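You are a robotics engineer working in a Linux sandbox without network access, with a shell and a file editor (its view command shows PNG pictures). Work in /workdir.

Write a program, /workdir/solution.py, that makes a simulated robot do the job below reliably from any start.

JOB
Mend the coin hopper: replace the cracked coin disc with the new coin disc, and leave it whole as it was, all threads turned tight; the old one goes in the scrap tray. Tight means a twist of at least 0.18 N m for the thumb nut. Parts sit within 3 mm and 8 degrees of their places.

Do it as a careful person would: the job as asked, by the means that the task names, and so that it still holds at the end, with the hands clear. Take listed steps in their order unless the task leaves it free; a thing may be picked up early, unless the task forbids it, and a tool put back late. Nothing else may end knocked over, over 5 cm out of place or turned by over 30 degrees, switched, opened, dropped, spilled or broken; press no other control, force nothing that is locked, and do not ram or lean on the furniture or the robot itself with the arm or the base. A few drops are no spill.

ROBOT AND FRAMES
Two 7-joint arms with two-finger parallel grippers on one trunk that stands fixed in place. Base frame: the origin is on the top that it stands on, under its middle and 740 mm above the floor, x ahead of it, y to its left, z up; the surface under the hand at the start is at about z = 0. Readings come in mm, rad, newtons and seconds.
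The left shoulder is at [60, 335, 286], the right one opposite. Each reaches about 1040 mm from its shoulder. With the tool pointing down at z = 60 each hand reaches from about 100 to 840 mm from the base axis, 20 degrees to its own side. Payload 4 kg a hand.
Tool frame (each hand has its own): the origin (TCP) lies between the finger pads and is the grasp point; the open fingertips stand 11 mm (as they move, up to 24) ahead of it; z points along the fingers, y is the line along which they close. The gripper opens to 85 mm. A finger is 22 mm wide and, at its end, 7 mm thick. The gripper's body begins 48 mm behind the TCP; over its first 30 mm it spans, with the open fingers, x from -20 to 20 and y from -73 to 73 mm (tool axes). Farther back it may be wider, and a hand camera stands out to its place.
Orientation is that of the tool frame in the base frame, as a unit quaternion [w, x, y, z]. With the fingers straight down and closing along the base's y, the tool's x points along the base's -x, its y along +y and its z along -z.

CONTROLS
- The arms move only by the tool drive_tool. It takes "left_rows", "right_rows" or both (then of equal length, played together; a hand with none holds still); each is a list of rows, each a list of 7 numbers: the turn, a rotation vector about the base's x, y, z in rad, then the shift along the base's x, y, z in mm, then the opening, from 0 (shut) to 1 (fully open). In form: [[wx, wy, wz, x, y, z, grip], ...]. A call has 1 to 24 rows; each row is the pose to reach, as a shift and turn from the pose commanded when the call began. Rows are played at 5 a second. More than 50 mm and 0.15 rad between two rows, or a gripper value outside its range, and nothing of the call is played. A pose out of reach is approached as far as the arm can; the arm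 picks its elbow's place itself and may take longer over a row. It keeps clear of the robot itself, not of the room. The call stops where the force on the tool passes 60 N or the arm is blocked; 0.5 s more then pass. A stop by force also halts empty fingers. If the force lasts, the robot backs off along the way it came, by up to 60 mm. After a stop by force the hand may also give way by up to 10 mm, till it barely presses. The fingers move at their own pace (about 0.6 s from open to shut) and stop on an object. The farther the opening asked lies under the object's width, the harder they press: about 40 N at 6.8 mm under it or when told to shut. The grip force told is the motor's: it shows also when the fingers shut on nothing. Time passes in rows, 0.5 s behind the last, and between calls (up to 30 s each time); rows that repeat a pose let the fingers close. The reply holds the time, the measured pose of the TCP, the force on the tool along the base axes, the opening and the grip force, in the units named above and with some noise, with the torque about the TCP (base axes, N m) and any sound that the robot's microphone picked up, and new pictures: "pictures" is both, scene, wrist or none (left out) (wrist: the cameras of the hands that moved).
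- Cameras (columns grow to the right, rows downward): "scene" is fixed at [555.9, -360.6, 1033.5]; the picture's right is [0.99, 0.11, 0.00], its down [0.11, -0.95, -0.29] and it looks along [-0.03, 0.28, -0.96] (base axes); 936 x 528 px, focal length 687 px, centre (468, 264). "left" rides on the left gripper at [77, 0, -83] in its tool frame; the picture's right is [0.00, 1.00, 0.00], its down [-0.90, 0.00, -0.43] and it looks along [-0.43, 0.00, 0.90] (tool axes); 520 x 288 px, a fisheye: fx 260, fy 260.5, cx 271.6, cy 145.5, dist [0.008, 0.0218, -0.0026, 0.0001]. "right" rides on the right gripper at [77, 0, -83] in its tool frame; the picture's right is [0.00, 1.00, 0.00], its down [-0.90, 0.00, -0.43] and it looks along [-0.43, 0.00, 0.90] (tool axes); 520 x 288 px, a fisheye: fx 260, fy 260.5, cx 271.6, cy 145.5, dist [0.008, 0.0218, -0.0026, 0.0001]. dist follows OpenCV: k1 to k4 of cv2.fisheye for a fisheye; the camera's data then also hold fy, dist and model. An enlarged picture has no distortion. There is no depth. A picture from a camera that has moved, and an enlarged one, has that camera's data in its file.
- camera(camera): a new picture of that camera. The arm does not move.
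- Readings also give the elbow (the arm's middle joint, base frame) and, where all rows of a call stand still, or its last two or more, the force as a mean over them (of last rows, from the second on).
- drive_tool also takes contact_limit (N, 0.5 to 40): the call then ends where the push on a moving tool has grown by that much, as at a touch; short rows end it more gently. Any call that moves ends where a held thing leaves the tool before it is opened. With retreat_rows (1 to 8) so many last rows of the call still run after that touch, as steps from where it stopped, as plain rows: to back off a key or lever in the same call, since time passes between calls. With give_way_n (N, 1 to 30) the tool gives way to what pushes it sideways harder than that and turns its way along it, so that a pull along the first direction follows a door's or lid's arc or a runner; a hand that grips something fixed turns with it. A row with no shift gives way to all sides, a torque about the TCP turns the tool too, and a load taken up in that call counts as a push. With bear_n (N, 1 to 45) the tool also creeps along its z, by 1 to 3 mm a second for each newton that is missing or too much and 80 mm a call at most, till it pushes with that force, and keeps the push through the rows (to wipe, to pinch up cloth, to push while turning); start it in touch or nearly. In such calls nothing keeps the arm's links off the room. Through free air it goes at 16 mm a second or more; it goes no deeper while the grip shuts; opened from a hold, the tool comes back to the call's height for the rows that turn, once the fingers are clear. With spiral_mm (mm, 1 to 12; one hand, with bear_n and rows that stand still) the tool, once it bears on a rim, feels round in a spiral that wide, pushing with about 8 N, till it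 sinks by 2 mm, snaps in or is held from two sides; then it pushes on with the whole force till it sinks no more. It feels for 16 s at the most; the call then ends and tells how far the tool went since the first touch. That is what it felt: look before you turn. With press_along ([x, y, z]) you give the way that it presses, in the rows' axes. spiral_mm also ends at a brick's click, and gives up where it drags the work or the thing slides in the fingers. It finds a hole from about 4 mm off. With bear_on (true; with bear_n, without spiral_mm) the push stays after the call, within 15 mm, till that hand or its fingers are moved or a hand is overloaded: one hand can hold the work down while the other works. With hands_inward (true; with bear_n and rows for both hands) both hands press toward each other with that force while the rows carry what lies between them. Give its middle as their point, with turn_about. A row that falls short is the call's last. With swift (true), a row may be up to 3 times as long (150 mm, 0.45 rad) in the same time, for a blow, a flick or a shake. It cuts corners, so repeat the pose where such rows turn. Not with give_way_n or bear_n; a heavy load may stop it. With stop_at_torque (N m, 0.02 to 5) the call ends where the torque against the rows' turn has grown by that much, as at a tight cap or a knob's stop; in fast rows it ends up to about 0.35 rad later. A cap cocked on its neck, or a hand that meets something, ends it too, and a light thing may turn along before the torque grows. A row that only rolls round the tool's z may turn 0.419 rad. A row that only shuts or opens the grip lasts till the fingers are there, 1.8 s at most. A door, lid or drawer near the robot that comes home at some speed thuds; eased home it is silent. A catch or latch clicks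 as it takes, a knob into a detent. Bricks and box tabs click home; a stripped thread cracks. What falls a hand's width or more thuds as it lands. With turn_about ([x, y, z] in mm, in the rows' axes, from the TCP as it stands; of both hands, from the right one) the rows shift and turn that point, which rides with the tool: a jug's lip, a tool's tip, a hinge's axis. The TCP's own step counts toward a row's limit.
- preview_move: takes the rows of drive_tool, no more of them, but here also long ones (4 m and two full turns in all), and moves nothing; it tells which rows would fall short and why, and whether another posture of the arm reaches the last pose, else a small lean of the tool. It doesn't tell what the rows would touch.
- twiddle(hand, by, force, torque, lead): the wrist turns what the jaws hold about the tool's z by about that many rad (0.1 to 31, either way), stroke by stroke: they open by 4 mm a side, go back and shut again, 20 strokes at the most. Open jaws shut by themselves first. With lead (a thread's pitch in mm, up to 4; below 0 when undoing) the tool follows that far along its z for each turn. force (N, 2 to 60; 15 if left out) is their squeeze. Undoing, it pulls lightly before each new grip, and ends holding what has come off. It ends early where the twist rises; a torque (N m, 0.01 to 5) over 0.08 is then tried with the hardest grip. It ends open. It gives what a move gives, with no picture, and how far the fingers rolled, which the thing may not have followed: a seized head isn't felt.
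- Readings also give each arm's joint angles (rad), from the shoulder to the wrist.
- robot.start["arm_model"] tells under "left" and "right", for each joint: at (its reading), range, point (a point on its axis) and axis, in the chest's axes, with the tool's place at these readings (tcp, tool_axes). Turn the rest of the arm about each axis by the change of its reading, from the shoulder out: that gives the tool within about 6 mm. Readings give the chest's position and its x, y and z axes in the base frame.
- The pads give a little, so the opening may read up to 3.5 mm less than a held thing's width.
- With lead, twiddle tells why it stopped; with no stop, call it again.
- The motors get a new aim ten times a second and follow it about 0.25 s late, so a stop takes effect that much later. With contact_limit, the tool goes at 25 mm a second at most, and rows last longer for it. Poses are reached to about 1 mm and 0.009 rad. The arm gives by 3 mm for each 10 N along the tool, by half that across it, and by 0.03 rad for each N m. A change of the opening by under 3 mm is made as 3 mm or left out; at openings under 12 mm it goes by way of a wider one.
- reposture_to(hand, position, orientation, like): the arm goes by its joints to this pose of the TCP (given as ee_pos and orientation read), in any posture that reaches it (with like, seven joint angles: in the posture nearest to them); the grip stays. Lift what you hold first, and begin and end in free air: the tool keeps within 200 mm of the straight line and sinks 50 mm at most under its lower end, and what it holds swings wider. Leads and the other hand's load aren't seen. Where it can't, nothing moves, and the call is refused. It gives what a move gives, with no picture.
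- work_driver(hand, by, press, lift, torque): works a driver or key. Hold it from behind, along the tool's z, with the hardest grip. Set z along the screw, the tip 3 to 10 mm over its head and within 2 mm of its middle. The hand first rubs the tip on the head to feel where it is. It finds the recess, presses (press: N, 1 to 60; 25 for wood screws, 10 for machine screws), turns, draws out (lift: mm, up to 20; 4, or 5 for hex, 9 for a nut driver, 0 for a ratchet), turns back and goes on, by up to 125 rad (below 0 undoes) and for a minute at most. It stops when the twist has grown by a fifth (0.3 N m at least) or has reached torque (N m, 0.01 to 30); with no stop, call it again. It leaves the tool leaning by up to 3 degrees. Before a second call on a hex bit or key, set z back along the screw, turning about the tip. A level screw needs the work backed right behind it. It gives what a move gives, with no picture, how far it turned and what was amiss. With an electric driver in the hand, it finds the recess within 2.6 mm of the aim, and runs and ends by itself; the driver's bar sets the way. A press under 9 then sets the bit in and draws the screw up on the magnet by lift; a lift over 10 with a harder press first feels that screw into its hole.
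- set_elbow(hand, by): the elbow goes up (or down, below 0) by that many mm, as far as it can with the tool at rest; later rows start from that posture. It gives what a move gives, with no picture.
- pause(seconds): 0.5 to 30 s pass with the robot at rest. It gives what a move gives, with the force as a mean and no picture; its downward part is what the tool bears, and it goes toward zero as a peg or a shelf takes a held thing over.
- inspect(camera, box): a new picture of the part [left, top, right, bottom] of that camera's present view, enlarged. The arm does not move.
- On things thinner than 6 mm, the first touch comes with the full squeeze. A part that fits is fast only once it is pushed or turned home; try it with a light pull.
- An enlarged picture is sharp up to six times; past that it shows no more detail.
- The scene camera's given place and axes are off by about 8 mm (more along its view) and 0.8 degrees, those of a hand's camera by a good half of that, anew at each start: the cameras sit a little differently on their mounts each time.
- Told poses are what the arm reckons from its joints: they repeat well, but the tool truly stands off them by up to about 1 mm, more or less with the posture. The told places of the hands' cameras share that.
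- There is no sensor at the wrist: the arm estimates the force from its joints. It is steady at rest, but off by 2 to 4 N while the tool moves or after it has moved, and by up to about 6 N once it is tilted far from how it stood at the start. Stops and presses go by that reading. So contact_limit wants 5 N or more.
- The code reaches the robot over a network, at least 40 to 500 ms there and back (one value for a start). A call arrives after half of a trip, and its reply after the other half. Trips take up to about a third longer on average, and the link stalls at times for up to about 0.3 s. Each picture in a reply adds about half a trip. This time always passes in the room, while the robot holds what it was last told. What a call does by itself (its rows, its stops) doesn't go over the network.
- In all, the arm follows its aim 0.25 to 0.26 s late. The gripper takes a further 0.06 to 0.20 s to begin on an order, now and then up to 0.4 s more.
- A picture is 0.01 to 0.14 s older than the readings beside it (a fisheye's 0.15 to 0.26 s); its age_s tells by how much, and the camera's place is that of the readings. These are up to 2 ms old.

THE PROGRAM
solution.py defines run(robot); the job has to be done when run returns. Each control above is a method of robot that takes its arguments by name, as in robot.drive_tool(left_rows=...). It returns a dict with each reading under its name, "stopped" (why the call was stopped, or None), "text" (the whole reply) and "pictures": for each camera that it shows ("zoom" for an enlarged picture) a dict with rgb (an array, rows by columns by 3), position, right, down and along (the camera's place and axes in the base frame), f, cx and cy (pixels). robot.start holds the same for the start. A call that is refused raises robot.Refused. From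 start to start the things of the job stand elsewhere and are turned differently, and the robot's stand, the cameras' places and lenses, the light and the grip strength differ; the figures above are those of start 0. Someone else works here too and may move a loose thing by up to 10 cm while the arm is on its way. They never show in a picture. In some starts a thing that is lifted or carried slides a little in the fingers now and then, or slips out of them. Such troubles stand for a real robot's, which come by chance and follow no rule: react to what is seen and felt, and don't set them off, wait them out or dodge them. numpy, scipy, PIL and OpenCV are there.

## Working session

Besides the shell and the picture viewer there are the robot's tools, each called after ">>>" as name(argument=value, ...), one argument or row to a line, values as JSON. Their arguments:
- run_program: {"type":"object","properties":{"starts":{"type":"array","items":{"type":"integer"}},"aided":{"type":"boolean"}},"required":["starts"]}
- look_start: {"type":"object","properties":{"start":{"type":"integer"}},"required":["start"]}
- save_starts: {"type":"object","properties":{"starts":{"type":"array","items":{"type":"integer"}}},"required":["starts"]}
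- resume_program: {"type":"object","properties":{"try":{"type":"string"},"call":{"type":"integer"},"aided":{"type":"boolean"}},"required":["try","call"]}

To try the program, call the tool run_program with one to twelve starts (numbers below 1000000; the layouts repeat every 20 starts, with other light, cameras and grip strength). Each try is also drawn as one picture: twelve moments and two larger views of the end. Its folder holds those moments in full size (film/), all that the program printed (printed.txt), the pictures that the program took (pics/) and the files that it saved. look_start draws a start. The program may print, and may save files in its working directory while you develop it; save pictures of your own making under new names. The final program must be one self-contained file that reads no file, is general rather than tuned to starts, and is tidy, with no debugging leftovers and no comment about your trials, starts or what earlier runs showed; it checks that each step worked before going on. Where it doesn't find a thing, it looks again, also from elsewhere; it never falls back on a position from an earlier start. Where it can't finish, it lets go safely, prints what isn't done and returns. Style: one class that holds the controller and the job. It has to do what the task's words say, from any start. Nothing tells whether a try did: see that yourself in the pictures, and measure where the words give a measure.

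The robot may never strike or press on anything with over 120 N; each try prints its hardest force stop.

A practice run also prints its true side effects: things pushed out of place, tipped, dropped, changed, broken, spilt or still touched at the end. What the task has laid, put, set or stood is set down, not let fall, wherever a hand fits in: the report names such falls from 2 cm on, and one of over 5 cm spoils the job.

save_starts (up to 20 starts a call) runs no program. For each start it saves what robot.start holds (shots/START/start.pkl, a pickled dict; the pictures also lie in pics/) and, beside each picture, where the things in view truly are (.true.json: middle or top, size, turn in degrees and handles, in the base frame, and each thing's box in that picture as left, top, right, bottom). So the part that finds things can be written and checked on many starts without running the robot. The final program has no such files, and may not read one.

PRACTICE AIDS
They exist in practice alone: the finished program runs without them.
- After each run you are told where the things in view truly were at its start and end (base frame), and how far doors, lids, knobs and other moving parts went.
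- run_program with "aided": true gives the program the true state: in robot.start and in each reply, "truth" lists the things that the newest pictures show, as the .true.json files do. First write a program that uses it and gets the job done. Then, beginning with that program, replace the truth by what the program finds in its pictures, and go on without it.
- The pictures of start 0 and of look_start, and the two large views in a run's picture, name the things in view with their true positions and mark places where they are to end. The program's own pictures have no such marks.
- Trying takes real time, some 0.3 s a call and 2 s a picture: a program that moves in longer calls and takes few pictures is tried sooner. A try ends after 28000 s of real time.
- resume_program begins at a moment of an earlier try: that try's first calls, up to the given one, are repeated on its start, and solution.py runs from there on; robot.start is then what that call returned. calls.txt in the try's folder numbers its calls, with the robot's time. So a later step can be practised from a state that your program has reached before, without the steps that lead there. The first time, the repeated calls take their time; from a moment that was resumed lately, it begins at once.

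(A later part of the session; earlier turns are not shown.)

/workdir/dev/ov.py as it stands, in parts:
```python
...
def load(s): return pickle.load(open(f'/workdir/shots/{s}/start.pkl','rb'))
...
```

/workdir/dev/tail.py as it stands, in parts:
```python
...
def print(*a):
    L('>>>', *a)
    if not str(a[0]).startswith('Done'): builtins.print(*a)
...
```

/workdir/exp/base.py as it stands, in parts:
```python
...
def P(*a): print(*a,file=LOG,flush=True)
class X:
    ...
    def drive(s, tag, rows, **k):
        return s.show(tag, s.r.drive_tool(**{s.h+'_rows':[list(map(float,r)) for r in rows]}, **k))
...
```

```bash
cd /workdir && grep -n ">>>" runs/016_start47/log.txt | cut -c1-160; cat dev/mock.py | head -150
```

```text
7:>>> Done: find the hopper.
16:>>> Trouble: the right arm can't make way.
20:>>> Trouble: the right arm can't make way.
24:>>> Trouble: the right arm can't make way.
28:>>> Trouble: the right arm can't make way.
32:>>> Trouble: the right arm can't make way.
36:>>> Trouble: the right arm can't make way.
40:>>> Trouble: the right arm can't make way.
45:>>> Stopped: too many tries to calibrate the hand camera. Not done: calibrate the hand camera; find the new disc and the tray; take off the first thumb nut; 
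exec(open('/workdir/dev/dl.py').read())
import traceback
class Refused(Exception): pass
def world_of(s):
    T=truth0(s); g=lambda n:[t for t in T if t['name']==n]
    P=lambda t,z:frame((*t.get('centre',t.get('top'))[:2],z),math.radians(t['yaw']))
    W={}
    H=P(g('hopper bowl')[0],0)
    L=g('coin hopper leaflet')[0]; L=P(L,0)@frame((0,-96,0))
    if carry(inv(H),L[:3,3])[1]<0: H=H@frame(yaw=math.pi)
    W['hopper']=H; W['leaflet']=L
    TR={13:(19,-157),15:(79,-120),19:(224,-189)}
    tr=g('scrap'); W['scrap tray']=P(tr[0],0) if tr else frame((*TR[s%20],0))
    W['new coin disc']=P(g('coin disc')[0],0)
    for n,k,x in (('cracked coin disc','disc',0),('stirrer','stirrer',0),('spindle cap','cap',0),('bowl','bowl',0),('first thumb nut','nut',88),('second thumb nut','nut',-88)):
        W[n]=H@frame((x,0,SEAT[k]))
    return W
class Mock:
    Refused=Refused
    def __init__(s,n,seed=None):
        s.start=pickle.load(open(f'/workdir/shots/{n%20}/start.pkl','rb')); s.W=world_of(n); s.t=0; s.calls=0; s.pics=0
        s.A={}; s.log=[]; s.warn=[]; s.things={t.name:t for t in vars(make_things()).values()}
        for a in SHOULDER:
            w,x,y,z=s.start[a+'_orientation']
            s.A[a]=Record(name=a,shoulder=np.array(SHOULDER[a],float),pose=motion([*s.start[a+'_ee_pos'],*Rotation.from_quat([x,y,z,w]).as_rotvec()]),width=85,held=None,hold=None,roll=s.start[a+'_joint angles'][6]*(1 if a=='right' else -1),tz=0,swing=0)
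        s.thread={'first thumb nut':0,'second thumb nut':0}; s.minroom={}; s.minreach=(1e3,); s.trace=[]
    def reply(s,stopped=None,text=''):
        r={'stopped':stopped,'text':text,'t':s.t,'pictures':{}}; s.calls+=1; s.t+=0.3
        for a,A in s.A.items():
            q=Rotation.from_matrix(A.pose[:3,:3]).as_quat()
            _,m,u,sd=elbow_circle(A,A.pose[None])
            r.update({a+'_ee_pos':list(A.pose[:3,3]),a+'_orientation':[q[3],*q[:3]],a+'_grip_width':A.width,a+'_torque':[0,0,A.tz],a+'_wrist_force':[0,0,0],a+'_joint angles':[0]*6+[A.roll*(1 if a=='right' else -1)],a+'_elbow':list((m+u*math.cos(A.swing)+sd*math.sin(A.swing))[0])})
        return r
    def pause(s,seconds): s.t+=seconds; return s.reply()
    def set_elbow(s,hand,by): s.t+=1.5; s.A[hand].swing=s.A[hand].swing*.5; return s.reply()
    def support(s,name,pose):
        k=s.things[name].kind; H=s.W['hopper']; p=carry(inv(H),pose[:3,3])
        if k=='nut':
            if min(norm(p[:2]-(x,0)) for x in (88,-88))<3: return 64
        elif norm(p[:2])<3: return SEAT[k]
        if np.abs(carry(inv(s.W['scrap tray']),pose[:3,3])[:2]).max()<60: return 4
        return 0
    def drive_tool(s,left_rows=None,right_rows=None,**o):
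        A=s.A['left' if left_rows else 'right']; rows=np.array(left_rows or right_rows)
        assert 1<=len(rows)<=24,len(rows)
        P0=A.pose.copy(); prev=P0; stopped=None; text=''; s.t+=0.5
        for r in rows:
            P=motion([0,0,0,*r[:3]])@P0; P[:3,3]=P0[:3,3]+r[3:6]
            d=gap(P,prev); w=turn_between(prev,P); pure=norm(np.cross(w,P[:3,2]))<0.01
            assert d<=50 and norm(w)<=(0.419 if pure else 0.15),(d,w)
            s.t+=max(.2,d/25 if 'contact_limit' in o else 0)
            op=r[6]*85
            if A.held and op>s.things[A.held].width+1:
                n=A.held; A.held=None; A.tz=0
                drop=s.W[n][2,3]-s.support(n,s.W[n])
                if drop>3 and s.thread.get(n,99)>6: s.warn.append(f'drop {n} {drop:.0f}')
            if not A.held:
                for n,t in s.things.items():
                    if t.width and op<t.width-1<A.width:
                        tip=carry(inv(s.W[n])@A.pose,(0,0,24))
                        if abs(norm(tip[:2])-t.aside)<(12 if abs(A.pose[2,2])<.99 else 4) and abs(tip[2]-t.tips)<(9 if abs(A.pose[2,2])<.99 else 5) and not (n in('cracked coin disc','new coin disc','stirrer') and any(o_ is not n and norm(s.W[o_][:2,3]-s.W[n][:2,3])<3 and 0<s.W[o_][2,3]-s.W[n][2,3]<20 and o_!='bowl' for o_ in s.W)):
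                            A.held=n; A.hold=inv(A.pose)@s.W[n]; break
            A.width=s.things[A.held].width if A.held else op
            if A.held:
                n=A.held; Q=P@A.hold
                if n in s.thread and s.support(n,s.W[n])==64 and s.W[n][2,3]<=64.5 and (s.thread[n]<6 or w[2]<-.01):
                    s.thread[n]=min(s.thread[n],6)+w[2]/TURN
                    if s.thread[n]<=0: s.thread[n]=0; A.tz=0.45 if op<5 else 0.25
                    s.W[n][2,3]=58+min(6,s.thread[n])
                    if P[2,3]-prev[2,3]>1 and abs(w[2])<.01 and s.thread[n]<6:
                        stopped='force'; 
                        if 'contact_limit' not in o: s.warn.append('pull on nut')
                    A.hold=inv(P)@s.W[n]
                else:
                    z=s.support(n,Q)
                    if Q[2,3]<z-1e-6 and P[2,3]<prev[2,3]:
                        if 'contact_limit' not in o and Q[2,3]<z-1: s.warn.append(f'ram {n} {Q[2,3]-z:.1f}')
                        P=raised(P,z-Q[2,3]); stopped='force' if o else None
                        if n=='spindle cap' and o.get('contact_limit',0)>13: text='heard: snap'
                    s.W[n]=P@A.hold
            A.pose=P; prev=P
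            c=coordinates_of(A,P[None])[0]; dr=wrap(c[3]-A.roll); A.roll+=dr; A.swing=np.clip(A.swing+.5*dr,-1.35,1.35)
            if abs(A.roll)>3.05: s.warn.append(f'roll {A.roll:.2f}')
            rl=reach_left(A,P[None])[0]; s.minreach=min(s.minreach,(round(rl),s.calls,A.name))
            B=s.A['left' if A.name=='right' else 'right']
            mb,rb=body_balls(B,B.pose[None],B.width,(0,))
            sol=trunk_solids()+[placed(b,s.W[n]) for n,t in s.things.items() for b in t.bulk if n in('leaflet',)]+[block(ORIGIN,m,m,r_) for m,r_ in zip(mb[0],rb)] if s.check else []
            if sol:
                m,r_=body_balls(A,P[None],A.width,(A.swing,A.swing) if abs(A.swing)<.3 else (-abs(A.swing),abs(A.swing)))
                for key,so in (('trunk',sol[:6]),('leaf',sol[6:8]+[block(s.W['hopper'],(-700,455,0),(700,500,900))]),('arm',sol[8:])):
                    d_=(distance(so,m)-r_)[0]; s.minroom[key]=min(s.minroom.get(key,(1e3,)),(round(d_.min()),s.calls,A.name[0],int(d_.argmin()),round(float(A.swing),1)))
            s.trace.append((s.calls,A.name,P[:3,3].copy(),A.roll))
            if stopped: break
        return s.reply(stopped,text)
    check=True
class Sim(HopperRepair):
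    def cam(self,camera):
        v=Record(**vars(self.cameras[camera].lens))
        if camera in self.arms: v.told=self.arms[camera].pose@self.arms[camera].mount
        v.pose=v.told; return v
    def picture(self,camera): self.robot.pics+=1; self.robot.t+=.4; return self.cam(camera)
    def shown(self,thing,camera):
        v=self.cam(camera); P=self.robot.W[thing.name]; pts=carry(P,thing.shape.edges[::5,:3])
        ok=inside(v,project(v,pts))&(carry(inv(v.pose),pts)[:,2]>0)
        if camera=='scene':
            for a in self.arms.values():
                rays=pts[:,None]+(v.pose[:3,3]-pts)[:,None]*np.linspace(0,.8,30)[:,None]
                ok&=distance(self.arm_solids(a),rays).min(1)>0
        else:
            a=self.arms[camera]; rays=pts[:,None]+(v.pose[:3,3]-pts)[:,None]*np.linspace(0,.9,40)[:,None]
            ok&=distance(finger_blocks(a.pose,a.width),rays).min(1)>0
        return ok.mean()
    def spot(self,thing,camera,view,places):
        if self.shown(thing,camera)>.5:
            thing.pose,thing.seen_by,thing.lost=self.robot.W[thing.name].copy(),camera,False; return True
        return False
    def spot_leaflet(self,views):
        self.things.leaflet.pose,self.things.leaflet.seen_by=self.robot.W['leaflet'],'scene'; return True
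    def sight(self,thing,camera,pose,reach,freedom=LYING):
        P=self.robot.W[thing.name].copy(); self.robot.pics+=1; self.robot.t+=.4
        sh=self.shown(thing,camera)
        if thing.shape.period: P=P@frame(yaw=round(wrap(yaw_of(pose)-yaw_of(P))/thing.shape.period)*thing.shape.period)
        else: P=P@frame(yaw=wrap(yaw_of(pose)-yaw_of(P)))
        if sh<.5: self.robot.warn.append(f'view {thing.name} {sh:.2f}')
        return self.cam(camera),Record(pose=P,share=1,shown=sh) if sh>.3 and norm((P-pose)[:2,3])<reach+2 else None
    def check_hold(self,arm,most_lean): self.robot.pics+=1; self.robot.t+=.4
    def attempt(self,title,step,arguments):
        t=time.process_time(); c=self.robot.calls; t0=self.robot.t
        if self.robot.mover: self.robot.mover(title)
        super().attempt(title,step,arguments)
        self.robot.log.append((title,round(time.process_time()-t,1),self.robot.calls-c,round(self.robot.t-t0)))
    def set_down(self,arm,place):
        self.robot.log.append(('   down',arm.name,arm.held.name,place[:2,3].round(),round(math.degrees(lean_of(arm.pose@DOWN)))))
        super().set_down(arm,place)
    def park(self,arm,*busy):
        super().park(arm,*busy); self.robot.log.append(('park',self.robot.calls,arm.name,arm.pose[:3,3].round(),self.coordinates(arm)[[0,1,3]].round(1)))
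    def travel(self,arm,goal,opening=None):
        try: super().travel(arm,goal,opening)
        except InterruptedError:
            if '-d' in sys.argv:
                print([f.name for f in traceback.extract_stack()[-5:]],arm.name,arm.held and arm.held.name,self.coordinates(arm),coordinates_of(arm,goal[None]),arm.pose[:3,3],goal[:3,3])
                P=np.array([arm.pose,goal]); print(reach_left(arm,P)); print(self.clearance(arm,P,self.solids()+self.arm_solids(self.other(arm)),36).round())
                print({t.name:t.pose[:2,3] for t in vars(self.things).values()}); sys.argv.remove('-d')
            raise
Mock.mover=None
if __name__=='__main__':
    import io,contextlib
    verbose='-v' in sys.argv
    for n in [int(a) for a in sys.argv[1:] if a.isdigit()]:
        R=Mock(n); J=Sim(R); out=io.StringIO(); t=time.process_time()
```

>>> save_starts(
  starts=[40,41,42,43,44,45,46,47,48,49,50,51,52,53,54,55,56,57,58,59],
)

```text
shots/40: start.pkl, pics/000_scene.true.json, pics/000_right.true.json, pics/000_left.true.json
shots/41: start.pkl, pics/000_scene.true.json, pics/000_right.true.json, pics/000_left.true.json
shots/42: start.pkl, pics/000_scene.true.json, pics/000_right.true.json, pics/000_left.true.json
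shots/43: start.pkl, pics/000_scene.true.json, pics/000_right.true.json, pics/000_left.true.json
shots/44: start.pkl, pics/000_scene.true.json, pics/000_right.true.json, pics/000_left.true.json
shots/45: start.pkl, pics/000_scene.true.json, pics/000_right.true.json, pics/000_left.true.json
shots/46: start.pkl, pics/000_scene.true.json, pics/000_right.true.json, pics/000_left.true.json
shots/47: start.pkl, pics/000_scene.true.json, pics/000_right.true.json, pics/000_left.true.json
shots/48: start.pkl, pics/000_scene.true.json, pics/000_right.true.json, pics/000_left.true.json
shots/49: start.pkl, pics/000_scene.true.json, pics/000_right.true.json, pics/000_left.true.json
shots/50: start.pkl, pics/000_scene.true.json, pics/000_right.true.json, pics/000_left.true.json
shots/51: start.pkl, pics/000_scene.true.json, pics/000_right.true.json, pics/000_left.true.json
shots/52: start.pkl, pics/000_scene.true.json, pics/000_right.true.json, pics/000_left.true.json
shots/53: start.pkl, pics/000_scene.true.json, pics/000_right.true.json, pics/000_left.true.json
shots/54: start.pkl, pics/000_scene.true.json, pics/000_right.true.json, pics/000_left.true.json
shots/55: start.pkl, pics/000_scene.true.json, pics/000_right.true.json, pics/000_left.true.json
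shots/56: start.pkl, pics/000_scene.true.json, pics/000_right.true.json, pics/000_left.true.json
shots/57: start.pkl, pics/000_scene.true.json, pics/000_right.true.json, pics/000_left.true.json
shots/58: start.pkl, pics/000_scene.true.json, pics/000_right.true.json, pics/000_left.true.json
shots/59: start.pkl, pics/000_scene.true.json, pics/000_right.true.json, pics/000_left.true.json
```

```bash
cd /workdir && sed -n 150,200p dev/mock.py; cat dev/mockall.sh; grep -n "def truth0" -A8 dev/dl.py; grep -n ">>>" runs/016_start55/log.txt | cut -c1-200
```

```text
        R=Mock(n); J=Sim(R); out=io.StringIO(); t=time.process_time()
        if '-m' in sys.argv:
            rng=np.random.default_rng(n)
            def mover(title):
                for key,name in (('fit the new','new coin disc'),('lay the','scrap tray'),('fit the stirrer','stirrer'),('fit the bowl','bowl'),('fit the first','first thumb nut')):
                    if title.startswith(key) and rng.random()<.5:
                        for _ in range(50):
                            a=rng.uniform(0,TURN); P=frame(rng.uniform(40,100)*np.array([math.cos(a),math.sin(a),0]))@R.W[name]@frame(yaw=rng.uniform(-.5,.5))
                            sol=trunk_solids()+[placed(b,R.W[m]) for m,t_ in R.things.items() if m!=name for b in t_.bulk]+[drum(R.W['scrap tray'],60,0,30)]*(name!='scrap tray')
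                            if distance(sol,carry(P,outline(R.things[name]))).min()>12: R.W[name]=P; R.log.append(('   moved',name,P[:2,3].round())); break
            R.mover=mover
        with contextlib.redirect_stdout(out):
            try: J.run()
            except Exception: print(traceback.format_exc())
        print(f'== {n} {J.main and J.main.name} t {R.t:.0f} cpu {time.process_time()-t:.0f}',*[f'{k}{v}'.replace("'","").replace(" ","") for k,v in R.minroom.items() if v[0]<40],'reach',R.minreach[0],'parks',[str(l[3][:2]) for l in R.log if l[0]=='park'],*R.warn[:6],flush=True)
        print('\n'.join(l for l in out.getvalue().split('\n') if l and not l.startswith('Done')))
        for l in R.log:
            if verbose or '-p' in sys.argv and l[0]=='park' or l[0].startswith('   ') and (l[0]=='   moved' or l[1]!=J.main.name or l[4]>25): print('  ',*l)
cd /workdir; B=${B:-0}
(timeout 570 python3 dev/mock.py $(seq $B $((B+9))) "$@" > /tmp/a.txt &  timeout 570 python3 dev/mock.py $(seq $((B+10)) $((B+19))) "$@" > /tmp/b.txt; wait); cat /tmp/a.txt /tmp/b.txt | grep -v "is mended" | uniq | cut -c1-240
20:def truth0(s): return json.load(open(f'/workdir/shots/{s%20}/pics/000_scene.true.json'))['things']
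21-def tget(s,n): return [t for t in truth0(s) if t['name']==n]
22-def zooms(run): return sorted(glob.glob(f'/workdir/runs/{run}/pics/*zoom.png'))
23-def rect(view,pose,z,half,res,tick=10):
24-    xs=np.arange(-half[0],half[0],res); ys=np.arange(half[1],-half[1],-res)
25-    P=np.stack(np.meshgrid(xs,ys,[z]),-1)[:,:,0]
26-    img=np.uint8(np.clip(sample(view.rgb,project(view,carry(pose,P)))[...,::-1],0,255)).copy()
27-    for x in np.arange(-(half[0]//tick)*tick,half[0],tick):
28-        for y in np.arange(-(half[1]//tick)*tick,half[1],tick):
7:>>> Done: find the hopper.
35:>>> Done: calibrate the hand camera.
36:>>> Done: find the new disc and the tray.
96:>>> Done: take off the first thumb nut.
144:>>> Done: take off the second thumb nut.
171:>>> Done: take off the bowl.
197:>>> Done: take off the spindle cap.
222:>>> Done: take off the stirrer.
235:>>> Trouble: the cracked coin disc isn't seen on the hopper.
243:>>> Trouble: the cracked coin disc isn't seen on the hopper.
251:>>> Trouble: the cracked coin disc isn't seen on the hopper.
284:>>> Trouble: row 1 steps farther than a row can; nothing moved.
285:>>> Trouble: row 1 steps farther than a row can; nothing moved.
286:>>> Stopped: row 1 steps farther than a row can; nothing moved. Not done: lay the cracked disc in the scrap tray; fit the new coin disc; fit the stirrer; fit the spindle cap; fit the bowl; fit the
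```

```bash
cd /workdir && sed -n 222,290p runs/016_start55/log.txt | sed -E 's/ F \[[^]]*\] Tz \S+//' | cut -c1-200
```

```text
>>> Done: take off the stirrer.
188 421s l take/travel/follow 2  [531.3 389.2 140.3] r-0.00 l0.01 sw-0.39 e [0.2 0.3 0.3] w 35.6 g 0.1 
189 423s l travel/follow/raise_elbow set_elbow {'by': 300} [531.3 388.9 139.9] r-0.00 l0.01 sw-0.17 e  w 35.6 g 0.0 
190 425s l take/travel/follow 9  [342.5 153.4 139.9] r0.05 l0.21 sw-0.53 e [-0.1 -0.5 -0.1] w 35.6 g 0.0 
191 426s l travel/follow/raise_elbow set_elbow {'by': 300} [342.6 154.1 140.1] r0.05 l0.21 sw-0.41 e  w 35.6 g 0.0 
192 427s l travel/follow/raise_elbow set_elbow {'by': 300} [342.5 154.2 140. ] r0.05 l0.21 sw-0.41 e  w 35.6 g 0.1 
193 428s l travel/follow/raise_elbow set_elbow {'by': 300} [342.5 154.2 140. ] r0.05 l0.21 sw-0.41 e  w 35.6 g 0.0 
194 429s l take/travel/follow 3  [342.2 153.2 124.5] r0.05 l0.21 sw-0.44 e [-0.4 -0.7  0.2] w 35.6 g 0.0 
195 430s l travel/follow/raise_elbow set_elbow {'by': 300} [342.3 153.2 124.7] r0.05 l0.21 sw-0.44 e  w 35.6 g 0.1 
196 431s l travel/follow/raise_elbow set_elbow {'by': 300} [342.3 153.2 124.6] r0.05 l0.21 sw-0.44 e  w 35.6 g 0.1 
197 432s l travel/follow/raise_elbow set_elbow {'by': 300} [342.3 153.2 124.6] r0.05 l0.21 sw-0.44 e  w 35.6 g 0.0 
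198 inspect {'camera': 'left', 'box': [197, 59, 347, 190]} measure/sight/zoom pic 30
   SIGHT cracked coin disc share 0.53/0.95 cpu 0.2 NONE
>>> Trouble: the cracked coin disc isn't seen on the hopper.
199 433s l _run_code/recover/slide 3  [342.6 153.4 164.9] r0.05 l0.21 sw-0.52 e [ 0.3  0.2 -0.1] w 35.6 g 0.0 
200 435s l take/travel/follow 3  [342.9 154.4 124.1] r0.05 l0.21 sw-0.54 e [ 0.3  0.5 -0.2] w 35.6 g 0.0 
201 436s l travel/follow/raise_elbow set_elbow {'by': 300} [342.9 154.2 124.3] r0.05 l0.21 sw-0.48 e  w 35.6 g 0.1 
202 437s l travel/follow/raise_elbow set_elbow {'by': 300} [342.8 154.  124.3] r0.05 l0.21 sw-0.44 e  w 35.6 g 0.0 
203 438s l travel/follow/raise_elbow set_elbow {'by': 300} [342.8 154.1 124.2] r0.05 l0.21 sw-0.44 e  w 35.6 g 0.1 
204 inspect {'camera': 'left', 'box': [198, 60, 349, 190]} measure/sight/zoom pic 31
   SIGHT cracked coin disc share 0.51/0.95 cpu 0.2 NONE
>>> Trouble: the cracked coin disc isn't seen on the hopper.
205 439s l _run_code/recover/slide 3  [343.2 154.1 165.2] r0.05 l0.21 sw-0.52 e [0.4 0.  0.2] w 35.6 g 0.0 
206 440s l take/travel/follow 3  [342.1 153.7 124.7] r0.05 l0.21 sw-0.55 e [-0.5 -0.2  0.4] w 35.6 g 0.2 
207 442s l travel/follow/raise_elbow set_elbow {'by': 300} [342.3 153.5 124.8] r0.05 l0.21 sw-0.51 e  w 35.6 g 0.1 
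208 442s l travel/follow/raise_elbow set_elbow {'by': 300} [342.4 154.  124.4] r0.05 l0.21 sw-0.47 e  w 35.6 g 0.2 
209 443s l travel/follow/raise_elbow set_elbow {'by': 300} [342.4 153.9 124.3] r0.05 l0.21 sw-0.47 e  w 35.6 g 0.0 
210 inspect {'camera': 'left', 'box': [198, 59, 348, 190]} measure/sight/zoom pic 32
   SIGHT cracked coin disc share 0.52/0.95 cpu 0.2 NONE
>>> Trouble: the cracked coin disc isn't seen on the hopper.
211 445s l _run_code/recover/slide 3  [342.5 153.8 165.2] r0.05 l0.21 sw-0.53 e [ 0.1 -0.1  0.2] w 35.6 g 0.1 
212 446s l take/travel/follow 3  [342.4 153.5 123.9] r0.05 l0.21 sw-0.56 e [-0.2 -0.4 -0.4] w 35.6 g 0.2 
213 447s l travel/follow/raise_elbow set_elbow {'by': 300} [342.5 153.5 124. ] r0.05 l0.21 sw-0.52 e  w 35.6 g 0.0 
214 448s l travel/follow/raise_elbow set_elbow {'by': 300} [342.5 153.5 124.1] r0.05 l0.21 sw-0.48 e  w 35.6 g 0.0 
215 449s l travel/follow/raise_elbow set_elbow {'by': 300} [342.4 153.6 124. ] r0.05 l0.21 sw-0.48 e  w 35.6 g 0.1 
216 inspect {'camera': 'left', 'box': [198, 59, 349, 190]} measure/sight/zoom pic 33
   SIGHT cracked coin disc share 0.68/0.95 cpu 0.2 [339.9 155.3  46. ] -135.1 lean 0.0 err [ 0.9 -0.7 -0.5] yaw -0.1 tilt 0
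217 450s l take/descend/slide 2  [342.6 153.4 107. ] r0.05 l0.21 sw-0.52 e [ 0.1 -0.4 -0.3] w 35.6 g 0.0 
218 453s l descend/lower/slide 7 {'contact_limit': 8} [343.1 154.4  79.2] r0.04 l0.21 sw-0.62 e [ 0.6  0.6 -0.1] w 35.6 g 0.1 
219 454s l scrap_old_disc/take/set_jaws 1  [342.7 154.   79.3] r0.04 l0.21 sw-0.62 e [0.2 0.2 0. ] w 24.4 g 43.4 
220 455s l take/lift_off/slide 5  [342.5 154.3  97.4] r0.04 l0.21 sw-0.62 e [-0.   0.5  0.1] w 24.4 g 42.9 
221 457s l take/lift_off/slide 3  [342.4 154.4 139.7] r0.04 l0.21 sw-0.62 e [-0.1  0.6  0.4] w 24.4 g 42.5 
222 inspect {'camera': 'left', 'box': [181, 95, 370, 243]} lift_off/check_hold/zoom pic 34
   HOLD cracked coin disc share 0.89/0.63 [ 3.3 -0.  33.6] lean 0.1 err [ 0.2  0.4 -0.3] yaw -0.1 tilt 0
223 458s l bring_over/travel/follow 1  [342.5 154.7 165.3] r0.04 l0.21 sw-0.62 e [0.1 0.3 0.3] w 24.4 g 42.6 
224 459s l travel/follow/raise_elbow set_elbow {'by': 300} [342.4 154.5 165.1] r0.04 l0.21 sw-0.38 e  w 24.4 g 42.6 
225 460s l travel/follow/raise_elbow set_elbow {'by': 300} [342.3 154.6 164.9] r0.04 l0.21 sw-0.38 e  w 24.4 g 43.0 
226 461s l travel/follow/raise_elbow set_elbow {'by': 300} [342.3 154.6 165. ] r0.04 l0.21 sw-0.38 e  w 24.4 g 42.3 
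227 463s l bring_over/travel/follow 7  [313.3  69.6 165.5] r0.31 l0.20 sw-1.05 e [ 79.8 104.8   0.5] w 24.4 g 42.8 
228 464s l travel/follow/raise_elbow set_elbow {'by': 300} [313.3  69.9 165.5] r0.31 l0.20 sw-1.05 e  w 24.4 g 42.7 
229 464s l travel/follow/raise_elbow set_elbow {'by': 300} [313.3  69.9 165.5] r0.31 l0.20 sw-1.05 e  w 24.4 g 42.8 
230 465s l travel/follow/raise_elbow set_elbow {'by': 300} [313.3  69.9 165.5] r0.31 l0.20 sw-1.05 e  w 24.4 g 43.5 
231 467s r park/travel/follow 1  [ 348.6 -306.4  399.7] r2.38 l0.00 sw0.02 e [ 0.   0.  -0.3] w 85.1 g 0.1 
232 469s r park/travel/follow 7  [ 147.5 -408.7  401.2] r2.38 l0.01 sw0.45 e [-0.4  0.4  0.2] w 85.1 g 0.0 
233 470s r travel/follow/raise_elbow set_elbow {'by': 300} [ 148.  -408.8  401. ] r2.38 l0.00 sw0.23 e  w 85.1 g 0.1 
234 471s r travel/follow/raise_elbow set_elbow {'by': 300} [ 148.  -408.9  401. ] r2.38 l0.00 sw0.24 e  w 85.1 g 0.0 
235 472s r travel/follow/raise_elbow set_elbow {'by': 300} [ 147.9 -408.9  401. ] r2.38 l0.00 sw0.24 e  w 85.1 g 0.1 
236 474s r park/travel/follow 9  [  77.  -574.1  399.7] r2.38 l0.00 sw0.31 e [ 0.   0.3 -0.3] w 85.1 g 0.0 
237 476s r travel/follow/raise_elbow set_elbow {'by': 300} [  76.8 -574.3  399.6] r2.39 l0.00 sw0.13 e  w 85.1 g 0.2 
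238 477s r make_way/park/raise_elbow set_elbow {'by': 300} [  76.8 -574.2  399.7] r2.39 l0.00 sw0.13 e  w 85.1 g 0.1 
239 478s r make_way/park/raise_elbow set_elbow {'by': 300} [  76.8 -574.2  399.7] r2.39 l0.00 sw0.13 e  w 85.1 g 0.0 
240 479s r make_way/park/raise_elbow set_elbow {'by': 300} [  76.8 -574.2  399.7] r2.39 l0.00 sw0.13 e  w 85.1 g 0.1 
>>> Trouble: row 1 steps farther than a row can; nothing moved.
>>> Trouble: row 1 steps farther than a row can; nothing moved.
>>> Stopped: row 1 steps farther than a row can; nothing moved. Not done: lay the cracked disc in the scrap tray; fit the new coin disc; fit the stirrer; fit the spindle cap; fit the bowl; fit the fir
```

```bash
cd /workdir && python3 - <<'EOF'
import pickle, numpy as np
for s in list(range(20))+list(range(40,60)):
    d=pickle.load(open(f'shots/{s}/start.pkl','rb'))
    print(s, np.round(d['left_ee_pos']), round(d['left_joint angles'][6],2), np.round(d['right_ee_pos']), round(d['right_joint angles'][6],2), d['chest position'])
print([ (j['range']) for j in d['arm_model']['right']['joints']] if 'joints' in d['arm_model']['right'] else d['arm_model']['right'])
EOF
```

```text
0 [419. 190. 325.] 2.67 [ 427. -171.  285.] 2.48 [-0.1, -0.0, 286.0]
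1 [344. 154. 388.] 2.56 [ 416. -195.  290.] 2.47 [0.0, 0.1, 285.6]
2 [439. 136. 338.] 2.47 [ 489. -237.  310.] 2.54 [-0.0, -0.0, 286.0]
3 [427. 170. 303.] 2.57 [ 437. -143.  300.] 2.47 [-0.1, -0.0, 285.8]
4 [345. 150. 392.] 2.56 [ 418. -192.  383.] 2.58 [0.1, 0.0, 285.9]
5 [432. 159. 327.] 2.46 [ 407. -215.  350.] 2.63 [-0.2, 0.0, 285.7]
6 [467. 336. 366.] 2.44 [458. -43. 361.] 2.45 [0.0, -0.2, 285.8]
7 [459. -20. 393.] 2.44 [ 482. -553.  314.] -2.39 [-0.1, -0.2, 285.8]
8 [437. 144. 309.] 2.56 [ 458. -292.  335.] 2.47 [0.1, 0.0, 285.7]
9 [398. 478. 386.] -2.63 [376.  -5. 356.] 2.34 [-0.0, -0.0, 285.8]
10 [430. 165. 318.] 2.36 [ 473. -268.  299.] 2.46 [0.1, -0.1, 285.9]
11 [359. 112. 388.] 2.45 [ 417. -194.  353.] 2.57 [-0.0, 0.2, 285.7]
12 [433. 155. 351.] 2.37 [ 477. -261.  334.] 2.41 [0.2, -0.0, 285.8]
13 [542.  40. 297.] 2.46 [ 431. -331.  301.] 2.39 [0.1, 0.1, 285.8]
14 [428. 168. 330.] 2.58 [ 414. -201.  386.] 2.51 [0.2, -0.0, 286.0]
15 [416. 469. 284.] -2.63 [376. -21. 371.] 2.37 [-0.0, 0.0, 285.9]
16 [435. 150. 326.] 2.56 [ 486. -242.  305.] 2.56 [-0.1, 0.1, 285.8]
17 [364.  96. 388.] 2.42 [ 423. -180.  352.] 2.54 [0.1, 0.0, 285.9]
18 [414. 200. 311.] 2.44 [ 414. -200.  329.] 2.4 [0.0, 0.1, 285.8]
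19 [462. 481. 356.] -2.61 [376.  22. 362.] 2.31 [-0.2, -0.0, 286.0]
40 [337. 168. 393.] 2.61 [ 479. -257.  304.] 2.45 [0.0, -0.1, 285.8]
41 [423. 182. 327.] 2.65 [ 413. -202.  332.] 2.48 [0.1, -0.1, 285.7]
42 [364.  93. 348.] 2.42 [ 350. -137.  376.] 2.5 [0.1, 0.1, 285.7]
43 [349. 140. 387.] 2.52 [ 495. -225.  288.] 2.55 [0.1, -0.1, 285.9]
44 [417. 194. 327.] 2.65 [ 471. -271.  350.] 2.44 [0.0, 0.0, 285.8]
45 [433. 154. 332.] 2.35 [ 422. -182.  321.] 2.54 [-0.0, -0.1, 285.9]
46 [425. 338. 312.] 2.56 [366. -88. 390.] 2.47 [0.1, 0.0, 285.8]
47 [456.  54. 388.] 2.48 [ 409. -359.  296.] 2.41 [0.0, 0.2, 285.8]
48 [439. 134. 305.] 2.41 [ 458. -293.  298.] 2.49 [-0.1, -0.1, 285.7]
49 [357. 505. 344.] -2.56 [375.  23. 306.] 2.3 [-0.0, -0.1, 285.7]
50 [422. 182. 367.] 2.63 [ 470. -275.  301.] 2.47 [-0.1, -0.1, 285.9]
51 [427. 170. 328.] 2.35 [ 454. -299.  324.] 2.53 [0.1, 0.0, 285.8]
52 [350. 137. 390.] 2.52 [ 420. -188.  383.] 2.57 [0.0, -0.1, 286.0]
53 [460.  -6. 393.] 2.4 [ 433. -328.  304.] 2.39 [-0.2, -0.1, 285.7]
54 [432. 158. 334.] 2.46 [ 467. -279.  312.] 2.56 [-0.1, 0.1, 285.9]
55 [418. 348. 335.] 2.38 [375. -32. 292.] 2.35 [-0.1, 0.1, 286.1]
56 [410. 208. 357.] 2.73 [ 499. -214.  298.] 2.44 [0.1, 0.0, 285.8]
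57 [436. 144. 328.] 2.54 [ 419. -190.  359.] 2.49 [-0.0, 0.1, 285.9]
58 [428. 169. 317.] 2.54 [ 418. -194.  347.] 2.58 [-0.0, 0.1, 285.8]
59 [437. 399. 345.] -2.81 [376.  20. 264.] 2.3 [0.1, 0.2, 285.9]
{'at': [0.82833, 0.42272, -0.00977, 1.46032, 0.00419, 1.25786, 2.30261], 'range': [[-3.05433, 3.05433], [-2.19911, 2.19911], [-3.05433, 3.05433], [0.03491, 2.53073], [-3.05433, 3.05433], [-2.04204, 2.04204], [-3.05433, 3.05433]], 'point': [[60.0, -330.0, -128.3], [64.0, -333.6, 0.0], [127.0, -274.3, 191.9], [180.7, -206.5, 383.8], [308.5, -54.7, 319.7], [375.8, 20.4, 287.2], [375.7, 20.5, 119.7]], 'axis': [[0.0, 0.0, 1.0], [-0.7368, 0.6761, 0.0], [-0.2774, -0.3023, -0.9119], [-0.7428, 0.6695, 0.004], [-0.6362, -0.7076, 0.3073], [-0.7436, 0.6686, 0.0], [-0.0003, -0.0004, 1.0]], 'slides': [False, False, False, False, False, False, False], 'tcp': [375.8, 20.6, -22.3], 'tool_axes': [[-1.0, 0.0005, -0.0003], [0.0005, 1.0, 0.0004], [0.0003, 0.0004, -1.0]]}
```

```bash
cd /workdir && cat dev/dl.py; ls runs/016_start55/pics | tail -12; ls runs/016_start55/film | tail -5
```

```text
import glob,json,pickle,sys,time,os
for f in sorted(glob.glob('/workdir/src/[0-8]*.py')): exec(compile(open(f).read(),f,'exec'))
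np.set_printoptions(precision=2,suppress=True,linewidth=200)
def loadpic(f):
    d=json.load(open(f[:-4]+'.json')); d['rgb']=cv2.imread(f)[...,::-1].copy(); return d
def draw(view,shape,pose,res=None,img=None,k=2):
    if img is None: img=cv2.resize(np.uint8(np.clip(view.rgb[...,::-1],0,255)),None,fx=k,fy=k,interpolation=cv2.INTER_CUBIC)
    e=visible_edges(view,shape,pose)
    for u in project(view,carry(pose,e[:,:3])):
        if abs(u).max()<5000: cv2.circle(img,tuple(np.round(((u+.5)*k-.5)*16).astype(int)),20,(255,0,255),-1,cv2.LINE_AA,4)
    if res is not None and res.share>0:
        for u in project(view,carry(pose,res.points)): cv2.circle(img,tuple(np.round(((u+.5)*k-.5)*16).astype(int)),20,(0,200,0),-1,cv2.LINE_AA,4)
    return img
def mont(ims,cols,H=None,out='/workdir/v.png'):
    if H: ims=[cv2.resize(i,None,fx=H/i.shape[0],fy=H/i.shape[0],interpolation=cv2.INTER_AREA) for i in ims]
    H=max(i.shape[0] for i in ims); W=max(i.shape[1] for i in ims)
    o=np.zeros(((len(ims)+cols-1)//cols*H,cols*W,3),np.uint8)
    for k,i in enumerate(ims): o[k//cols*H:k//cols*H+i.shape[0],k%cols*W:k%cols*W+i.shape[1]]=i
    cv2.imwrite(out,o)
def truth0(s): return json.load(open(f'/workdir/shots/{s%20}/pics/000_scene.true.json'))['things']
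def tget(s,n): return [t for t in truth0(s) if t['name']==n]
def zooms(run): return sorted(glob.glob(f'/workdir/runs/{run}/pics/*zoom.png'))
def rect(view,pose,z,half,res,tick=10):
    xs=np.arange(-half[0],half[0],res); ys=np.arange(half[1],-half[1],-res)
    P=np.stack(np.meshgrid(xs,ys,[z]),-1)[:,:,0]
    img=np.uint8(np.clip(sample(view.rgb,project(view,carry(pose,P)))[...,::-1],0,255)).copy()
    for x in np.arange(-(half[0]//tick)*tick,half[0],tick):
        for y in np.arange(-(half[1]//tick)*tick,half[1],tick):
            cv2.circle(img,(int(round((x+half[0])/res)),int(round((half[1]-y)/res))),2 if x==0 or y==0 else 1,(0,255,0) if x%(5*tick) or y%(5*tick) else (0,0,255),-1)
    return img
222_zoom.json
222_zoom.png
233_zoom.json
233_zoom.png
240_zoom.json
240_zoom.png
246_zoom.json
246_zoom.png
252_zoom.json
252_zoom.png
259_zoom.json
259_zoom.png
07_206s.png
08_262s.png
09_330s.png
10_389s.png
11_479s.png
```

View /workdir/runs/016_start55/film.png

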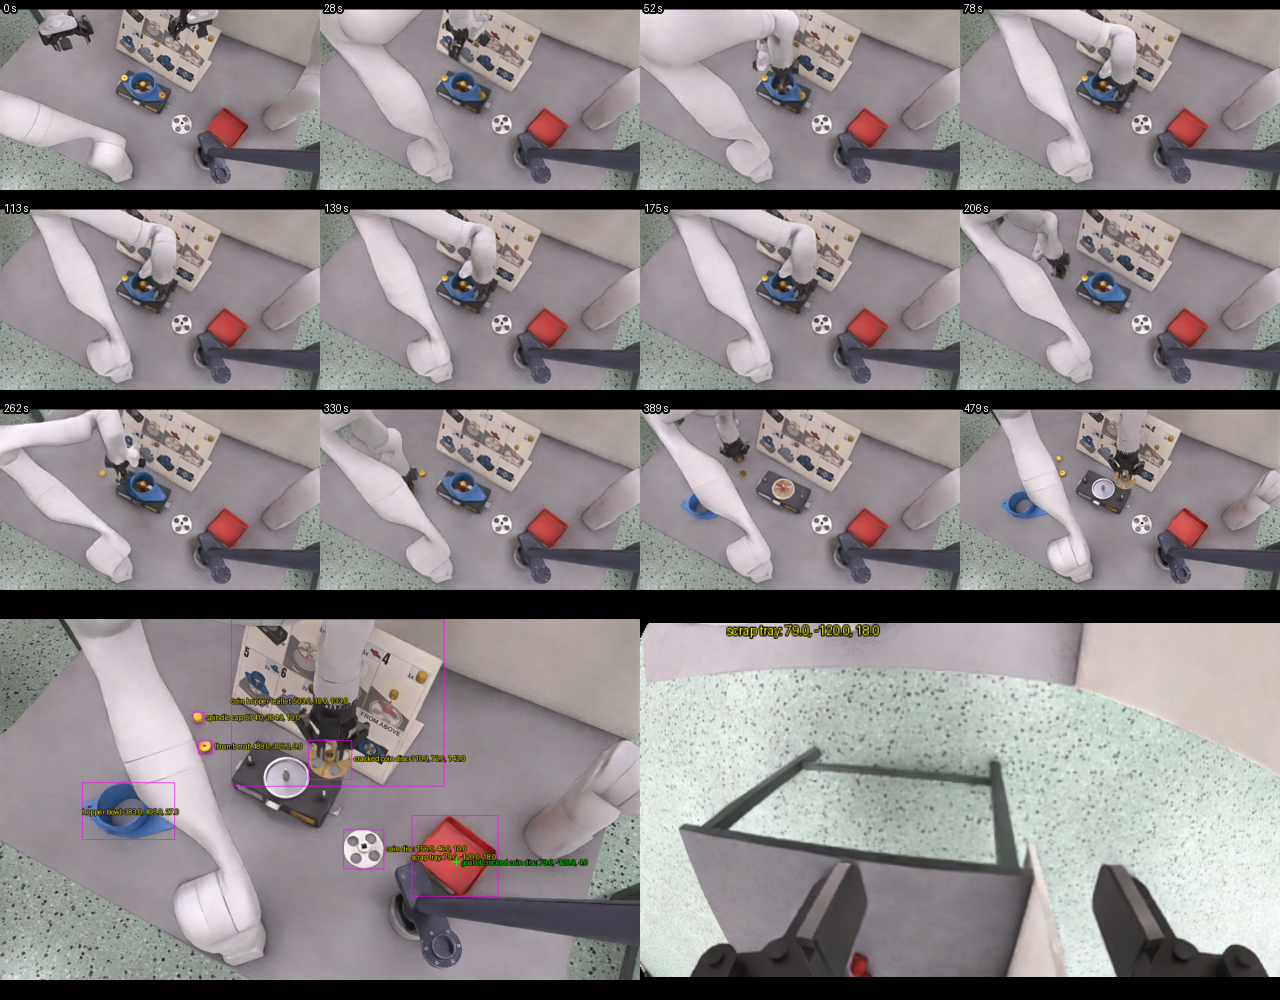

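```bash
cd /workdir && cat exp/base.py > solution.py; cat >> solution.py <<'EOF'
def run(robot):
    x=X(robot,'left')
    P(robot.start['left_joint angles'], robot.start['left_elbow'], robot.start['right_ee_pos'], robot.start['right_elbow'])
    # same leg as before
    rows=[[0,0,-0.02*i,-109*i/7,-189*i/7,0,0] for i in range(1,8)]
    P(robot.preview_move(left_rows=rows)['text'])
    x.drive('leg',rows); P(x.last['text'])
    x.drive('zero',[[0,0,0,0,0,0,0]]*2)
    x.drive('up',[[0,0,0,0,0,10,0]]*2); P(x.last['left_joint angles'])
    P(robot.preview_move(left_rows=rows[:4])['text'])
EOF
```

```text
(no output)
```

>>> resume_program(
  try="runs/016_start55",
  call=226,
  aided=true,
)

```text
start 55: the program ran to its end; ended at 465 s after 5 calls; force stops 0; side effects: wj hop worn is still touched; picture: runs/021_start55/film.png
truly, at the start (base frame, mm): coin disc middle [156.0, 46.0, 10.0], turned 170.0 degrees; stirrer middle [339.0, 156.0, 72.0], turned -135.0 degrees; hopper bowl middle [339.0, 156.0, 81.0], turned -135.0 degrees; spindle cap middle [339.0, 156.0, 89.0], turned -135.0 degrees; thumb nut middle [402.0, 218.0, 67.0], turned -135.0 degrees; thumb nut middle [277.0, 93.0, 67.0], turned -135.0 degrees; cracked coin disc middle [339.0, 156.0, 56.0], turned -135.0 degrees; scrap top [79.0, -120.0, 4.0], turned -150.0 degrees; coin hopper leaflet middle [503.0, 10.0, 133.0], turned -142.0 degrees; scrap tray middle [79.0, -120.0, 18.0], turned -150.0 degrees
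truly, at the end (base frame, mm): coin disc middle [156.0, 46.0, 10.0], turned 170.0 degrees; stirrer middle [532.0, 389.0, 7.0], turned -174.0 degrees; hopper bowl middle [383.0, 495.0, 27.0], turned -119.0 degrees; spindle cap middle [574.0, 304.0, 10.0], turned -109.0 degrees; thumb nut middle [425.0, 368.0, 9.0], turned -105.0 degrees; thumb nut middle [489.0, 305.0, 9.0], turned 66.0 degrees; cracked coin disc middle [296.0, 81.0, 151.0], turned -138.0 degrees; scrap top [79.0, -120.0, 4.0], turned -150.0 degrees; coin hopper leaflet middle [503.0, 10.0, 133.0], turned -142.0 degrees; scrap tray middle [79.0, -120.0, 18.0], turned -150.0 degrees
```

```bash
cd /workdir && cat runs/020_start55/log.txt | cut -c1-400
```

```text
cat: runs/020_start55/log.txt: No such file or directory
```

```bash
cd /workdir && cat runs/021_start55/log.txt | cut -c1-400; sed -n 222,240p runs/016_start55/calls.txt; ls runs | tail -4
```

```text
start t461.0 [342.4, 154.6, 165.0] yaw2.62 F [1.0, 0.4, -0.5] Tz 0.14 w 24.4 g 42.9 
[3.044, -0.508, 2.3, 1.923, 0.375, 1.112, -0.4] [261.1, 334.2, 655.9] [348.4, -306.4, 399.7] [34.9, -342.1, 705.9]
left hand would fall short: row 3, 4, 5, 6, 7 (row 3: joint 1 at its end (1 is at the shoulder); short by 5.0 mm and 0.0 rad; another posture of the arm reaches the last pose)
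leg t462.5 [299.3, 78.2, 165.4] yaw2.56 F [-0.5, -0.6, -3.4] Tz 0.05 w 24.4 g 42.6 
t: 462.5
left_ee_pos: [299.3, 78.2, 165.4]
left_orientation: [-0.032, 0.953, -0.285, -0.099]
left_wrist_force: [-0.5, -0.6, -3.4]
left_torque: [0.03, 0.1, 0.05]
left_grip_width: 24.4
left_grasp_force: 42.6
left_joint angles: [3.061, -0.939, 1.651, 1.883, 0.791, 1.424, -1.082]
left_elbow: [396.1, 345.1, 538.9]
left hand out of reach, approached as far as the arm can: row 3 (row 3: joint 1 at its end (1 is at the shoulder); short by 5.0 mm and 0.0 rad)
right_ee_pos: [348.3, -306.5, 399.7]
right_orientation: [0.001, 0.325, 0.946, 0.002]
right_wrist_force: [-0.6, 1.2, 0.0]
right_torque: [-0.16, 0.03, -0.08]
right_grip_width: 85.1
right_grasp_force: 0.0
right_joint angles: [0.244, -0.068, 0.157, 1.627, 0.007, 1.578, 2.391]
right_elbow: [34.9, -342.1, 705.9]
left joints allow a turn about the tool's z of: [4.189, -1.92]
chest position: [-0.1, 0.1, 286.1]
chest axes: [[1.0, 0.0, 0.0], [0.0, 1.0, 0.0], [0.0, 0.0, 1.0]]
zero t463.5 [299.3, 78.4, 165.7] yaw2.56 F [-0.4, 0.5, -2.9] Tz 0.16 w 24.4 g 42.9 
up t464.5 [299.2, 78.4, 175.2] yaw2.56 F [-1.5, -0.2, -4.6] Tz -0.06 w 24.4 g 42.9 
[3.054, -0.922, 1.637, 1.871, 0.771, 1.44, -1.073]
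left hand would fall short: row 1, 2, 3, 4 (row 1: joint 1 at its end (1 is at the shoulder); short by 29.0 mm and 0.017 rad; another posture of the arm reaches the last pose)
222 456.6 s inspect
223 457.8 s drive_tool
224 459.2 s set_elbow
225 460.1 s set_elbow
226 461.0 s set_elbow
227 462.7 s drive_tool
228 463.6 s set_elbow
229 464.5 s set_elbow
230 465.4 s set_elbow
231 466.6 s drive_tool
232 468.6 s drive_tool
233 470.0 s set_elbow
234 470.9 s set_elbow
235 471.8 s set_elbow
236 474.2 s drive_tool
237 476.0 s set_elbow
238 476.9 s set_elbow
239 477.8 s set_elbow
240 478.7 s set_elbow
017_start40
018_start40
019_start40
021_start55
```

```bash
cd /workdir && grep -n "CAL" runs/016_start55/log.txt runs/016_start43/log.txt; grep -n "SIGHT spindle cap\|>>>\|HOLD spindle" runs/016_start43/log.txt | cut -c1-200; grep -B1 "SIGHT spindle cap" runs/016_start43/log.txt | grep inspect | cut -c1-120; ls runs/016_start43/pics | grep png | tr '\n' ' '; cat runs/016_start55/pics/233_zoom.json
```

```text
runs/016_start55/log.txt:34:   CAL [-1.5 -1.6  1. ] [ 0.3  0.  -0. ] [340.  155.4   0. ] err [ 1.  -0.6 -0. ] yaw -0.1 tilt 0
runs/016_start43/log.txt:30:   CAL [ 0.3 -1.5 -5.6] [-0.2  0.3  0. ] [599.7  19.7   0. ] err [-0.3 -0.3  0. ] yaw 0.1 tilt 0
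7:>>> Done: find the hopper.
31:>>> Done: calibrate the hand camera.
32:>>> Done: find the new disc and the tray.
78:>>> Done: take off the first thumb nut.
129:>>> Done: take off the second thumb nut.
152:>>> Done: take off the bowl.
155:   SIGHT spindle cap share 0.99/0.98 cpu 0.2 [599.9  20.   80. ] -179.9 lean 0.0 err [-0.1 -0.   0.5] yaw 0.0 tilt 0
162:   HOLD spindle cap share 0.98/0.86 [ 0.1 -0.  26.9] lean 0.6 err [ 0.1  0.6 -0.4] yaw -0.0 tilt 0
166:   HOLD spindle cap share 0.98/0.86 [ 0.  -0.  27.1] lean 0.1 err [-0.2  0.1 -0.1] yaw -0.0 tilt 0
172:   SIGHT spindle cap share 1.00/0.98 cpu 0.2 [390.2  18.9  -0. ] 166.3 lean 0.0 err [ 0.2 -0.1 -0.5] yaw -0.0 tilt 0
173:>>> Done: take off the spindle cap.
196:>>> Done: take off the stirrer.
222:>>> Done: lay the cracked disc in the scrap tray.
246:>>> Done: fit the new coin disc.
270:>>> Done: fit the stirrer.
274:   SIGHT spindle cap share 0.98/0.98 cpu 0.2 [389.9  19.   -0. ] 166.3 lean 0.0 err [-0.1  0.  -0.5] yaw -0.0 tilt 0
282:   HOLD spindle cap share 0.98/0.86 [ 0.1  0.  27.4] lean 0.1 err [-0.5 -0.3 -0.2] yaw -0.0 tilt 0
296:   SIGHT spindle cap share 0.65/0.98 cpu 0.2 [601.5  18.5  85.2] -179.9 lean 0.6 err [ 1.6 -1.5  5.7] yaw -0.0 tilt 0
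297:>>> Trouble: the spindle cap doesn't sit right.
301:   SIGHT spindle cap share 0.66/0.98 cpu 0.2 [601.4  18.6  85.2] -179.9 lean 0.6 err [ 1.4 -1.4  5.7] yaw -0.0 tilt 0
308:   HOLD spindle cap share 0.97/0.90 [-1.7 -0.1 32.6] lean 0.8 err [-0.3 -0.  -0. ] yaw -0.0 tilt 1
311:   HOLD spindle cap share 0.97/0.90 [-1.8 -0.1 32.8] lean 0.1 err [-0.3  0.2 -0.6] yaw -0.0 tilt 0
320:   SIGHT spindle cap share 0.63/0.98 cpu 0.2 [601.9  18.3  85.5] -179.9 lean 0.8 err [ 2.  -1.7  6. ] yaw 0.0 tilt 0
321:>>> Trouble: the spindle cap doesn't sit right.
325:   SIGHT spindle cap share 0.64/0.98 cpu 0.2 [601.7  18.3  85.5] -179.9 lean 0.8 err [ 1.8 -1.7  6. ] yaw 0.0 tilt 0
332:   HOLD spindle cap share 0.96/0.90 [-2.4 -0.1 33. ] lean 0.8 err [-0.2  0.3  0.2] yaw 0.0 tilt 1
335:   HOLD spindle cap share 0.98/0.89 [-2.5 -0.2 33.3] lean 0.1 err [-0.5  0.1 -0.3] yaw -0.0 tilt 0
349:   SIGHT spindle cap share 0.99/0.98 cpu 0.2 [599.4  19.9  79.2] -179.9 lean 0.1 err [-0.6 -0.1 -0.3] yaw -0.0 tilt 0
350:>>> Done: fit the spindle cap.
373:>>> Done: fit the bowl.
438:>>> Done: fit the first thumb nut.
520:>>> Done: fit the second thumb nut.
523:>>> Done: clear the hands.
524:>>> The hopper is mended.
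129 inspect {'camera': 'left', 'box': [240, 124, 298, 186]} measure/sight/zoom pic 22
143 inspect {'camera': 'left', 'box': [236, 120, 303, 189]} measure/sight/zoom pic 25
224 inspect {'camera': 'left', 'box': [228, 114, 310, 195]} measure/sight/zoom pic 41
244 inspect {'camera': 'left', 'box': [239, 124, 298, 186]} measure/sight/zoom pic 43
247 inspect {'camera': 'left', 'box': [239, 124, 298, 186]} measure/sight/zoom pic 44
263 inspect {'camera': 'left', 'box': [240, 123, 297, 183]} measure/sight/zoom pic 47
266 inspect {'camera': 'left', 'box': [240, 122, 298, 184]} measure/sight/zoom pic 48
287 inspect {'camera': 'left', 'box': [240, 124, 297, 184]} measure/sight/zoom pic 51
000_left.png 000_right.png 000_scene.png 001_scene.png 002_left.png 003_right.png 004_zoom.png 005_scene.png 006_zoom.png 007_zoom.png 013_zoom.png 016_zoom.png 018_zoom.png 023_zoom.png 027_zoom.png 074_zoom.png 080_zoom.png 084_zoom.png 132_zoom.png 138_zoom.png 141_zoom.png 147_zoom.png 152_zoom.png 157_zoom.png 159_zoom.png 166_zoom.png 169_zoom.png 174_zoom.png 177_zoom.png 184_zoom.png 187_zoom.png 193_zoom.png 198_zoom.png 204_zoom.png 208_zoom.png 209_zoom.png 215_zoom.png 218_zoom.png 226_zoom.png 236_zoom.png 240_zoom.png 247_zoom.png 257_zoom.png 260_zoom.png 268_zoom.png 281_zoom.png 285_zoom.png 291_zoom.png 293_zoom.png 301_zoom.png 304_zoom.png 311_zoom.png 313_zoom.png 326_zoom.png 328_zoom.png 337_zoom.png 346_zoom.png 349_zoom.png 359_zoom.png 408_zoom.png 412_zoom.png 422_zoom.png 484_zoom.png {"position": [421.7, 107.5, 189.6], "right": [-0.4989, -0.8666, 0.0021], "down": [-0.6883, 0.3977, 0.6066], "along": [-0.5266, 0.3013, -0.795], "f": 844.8, "cx": 258.4, "cy": 334.5, "age_s": 0.239}
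```

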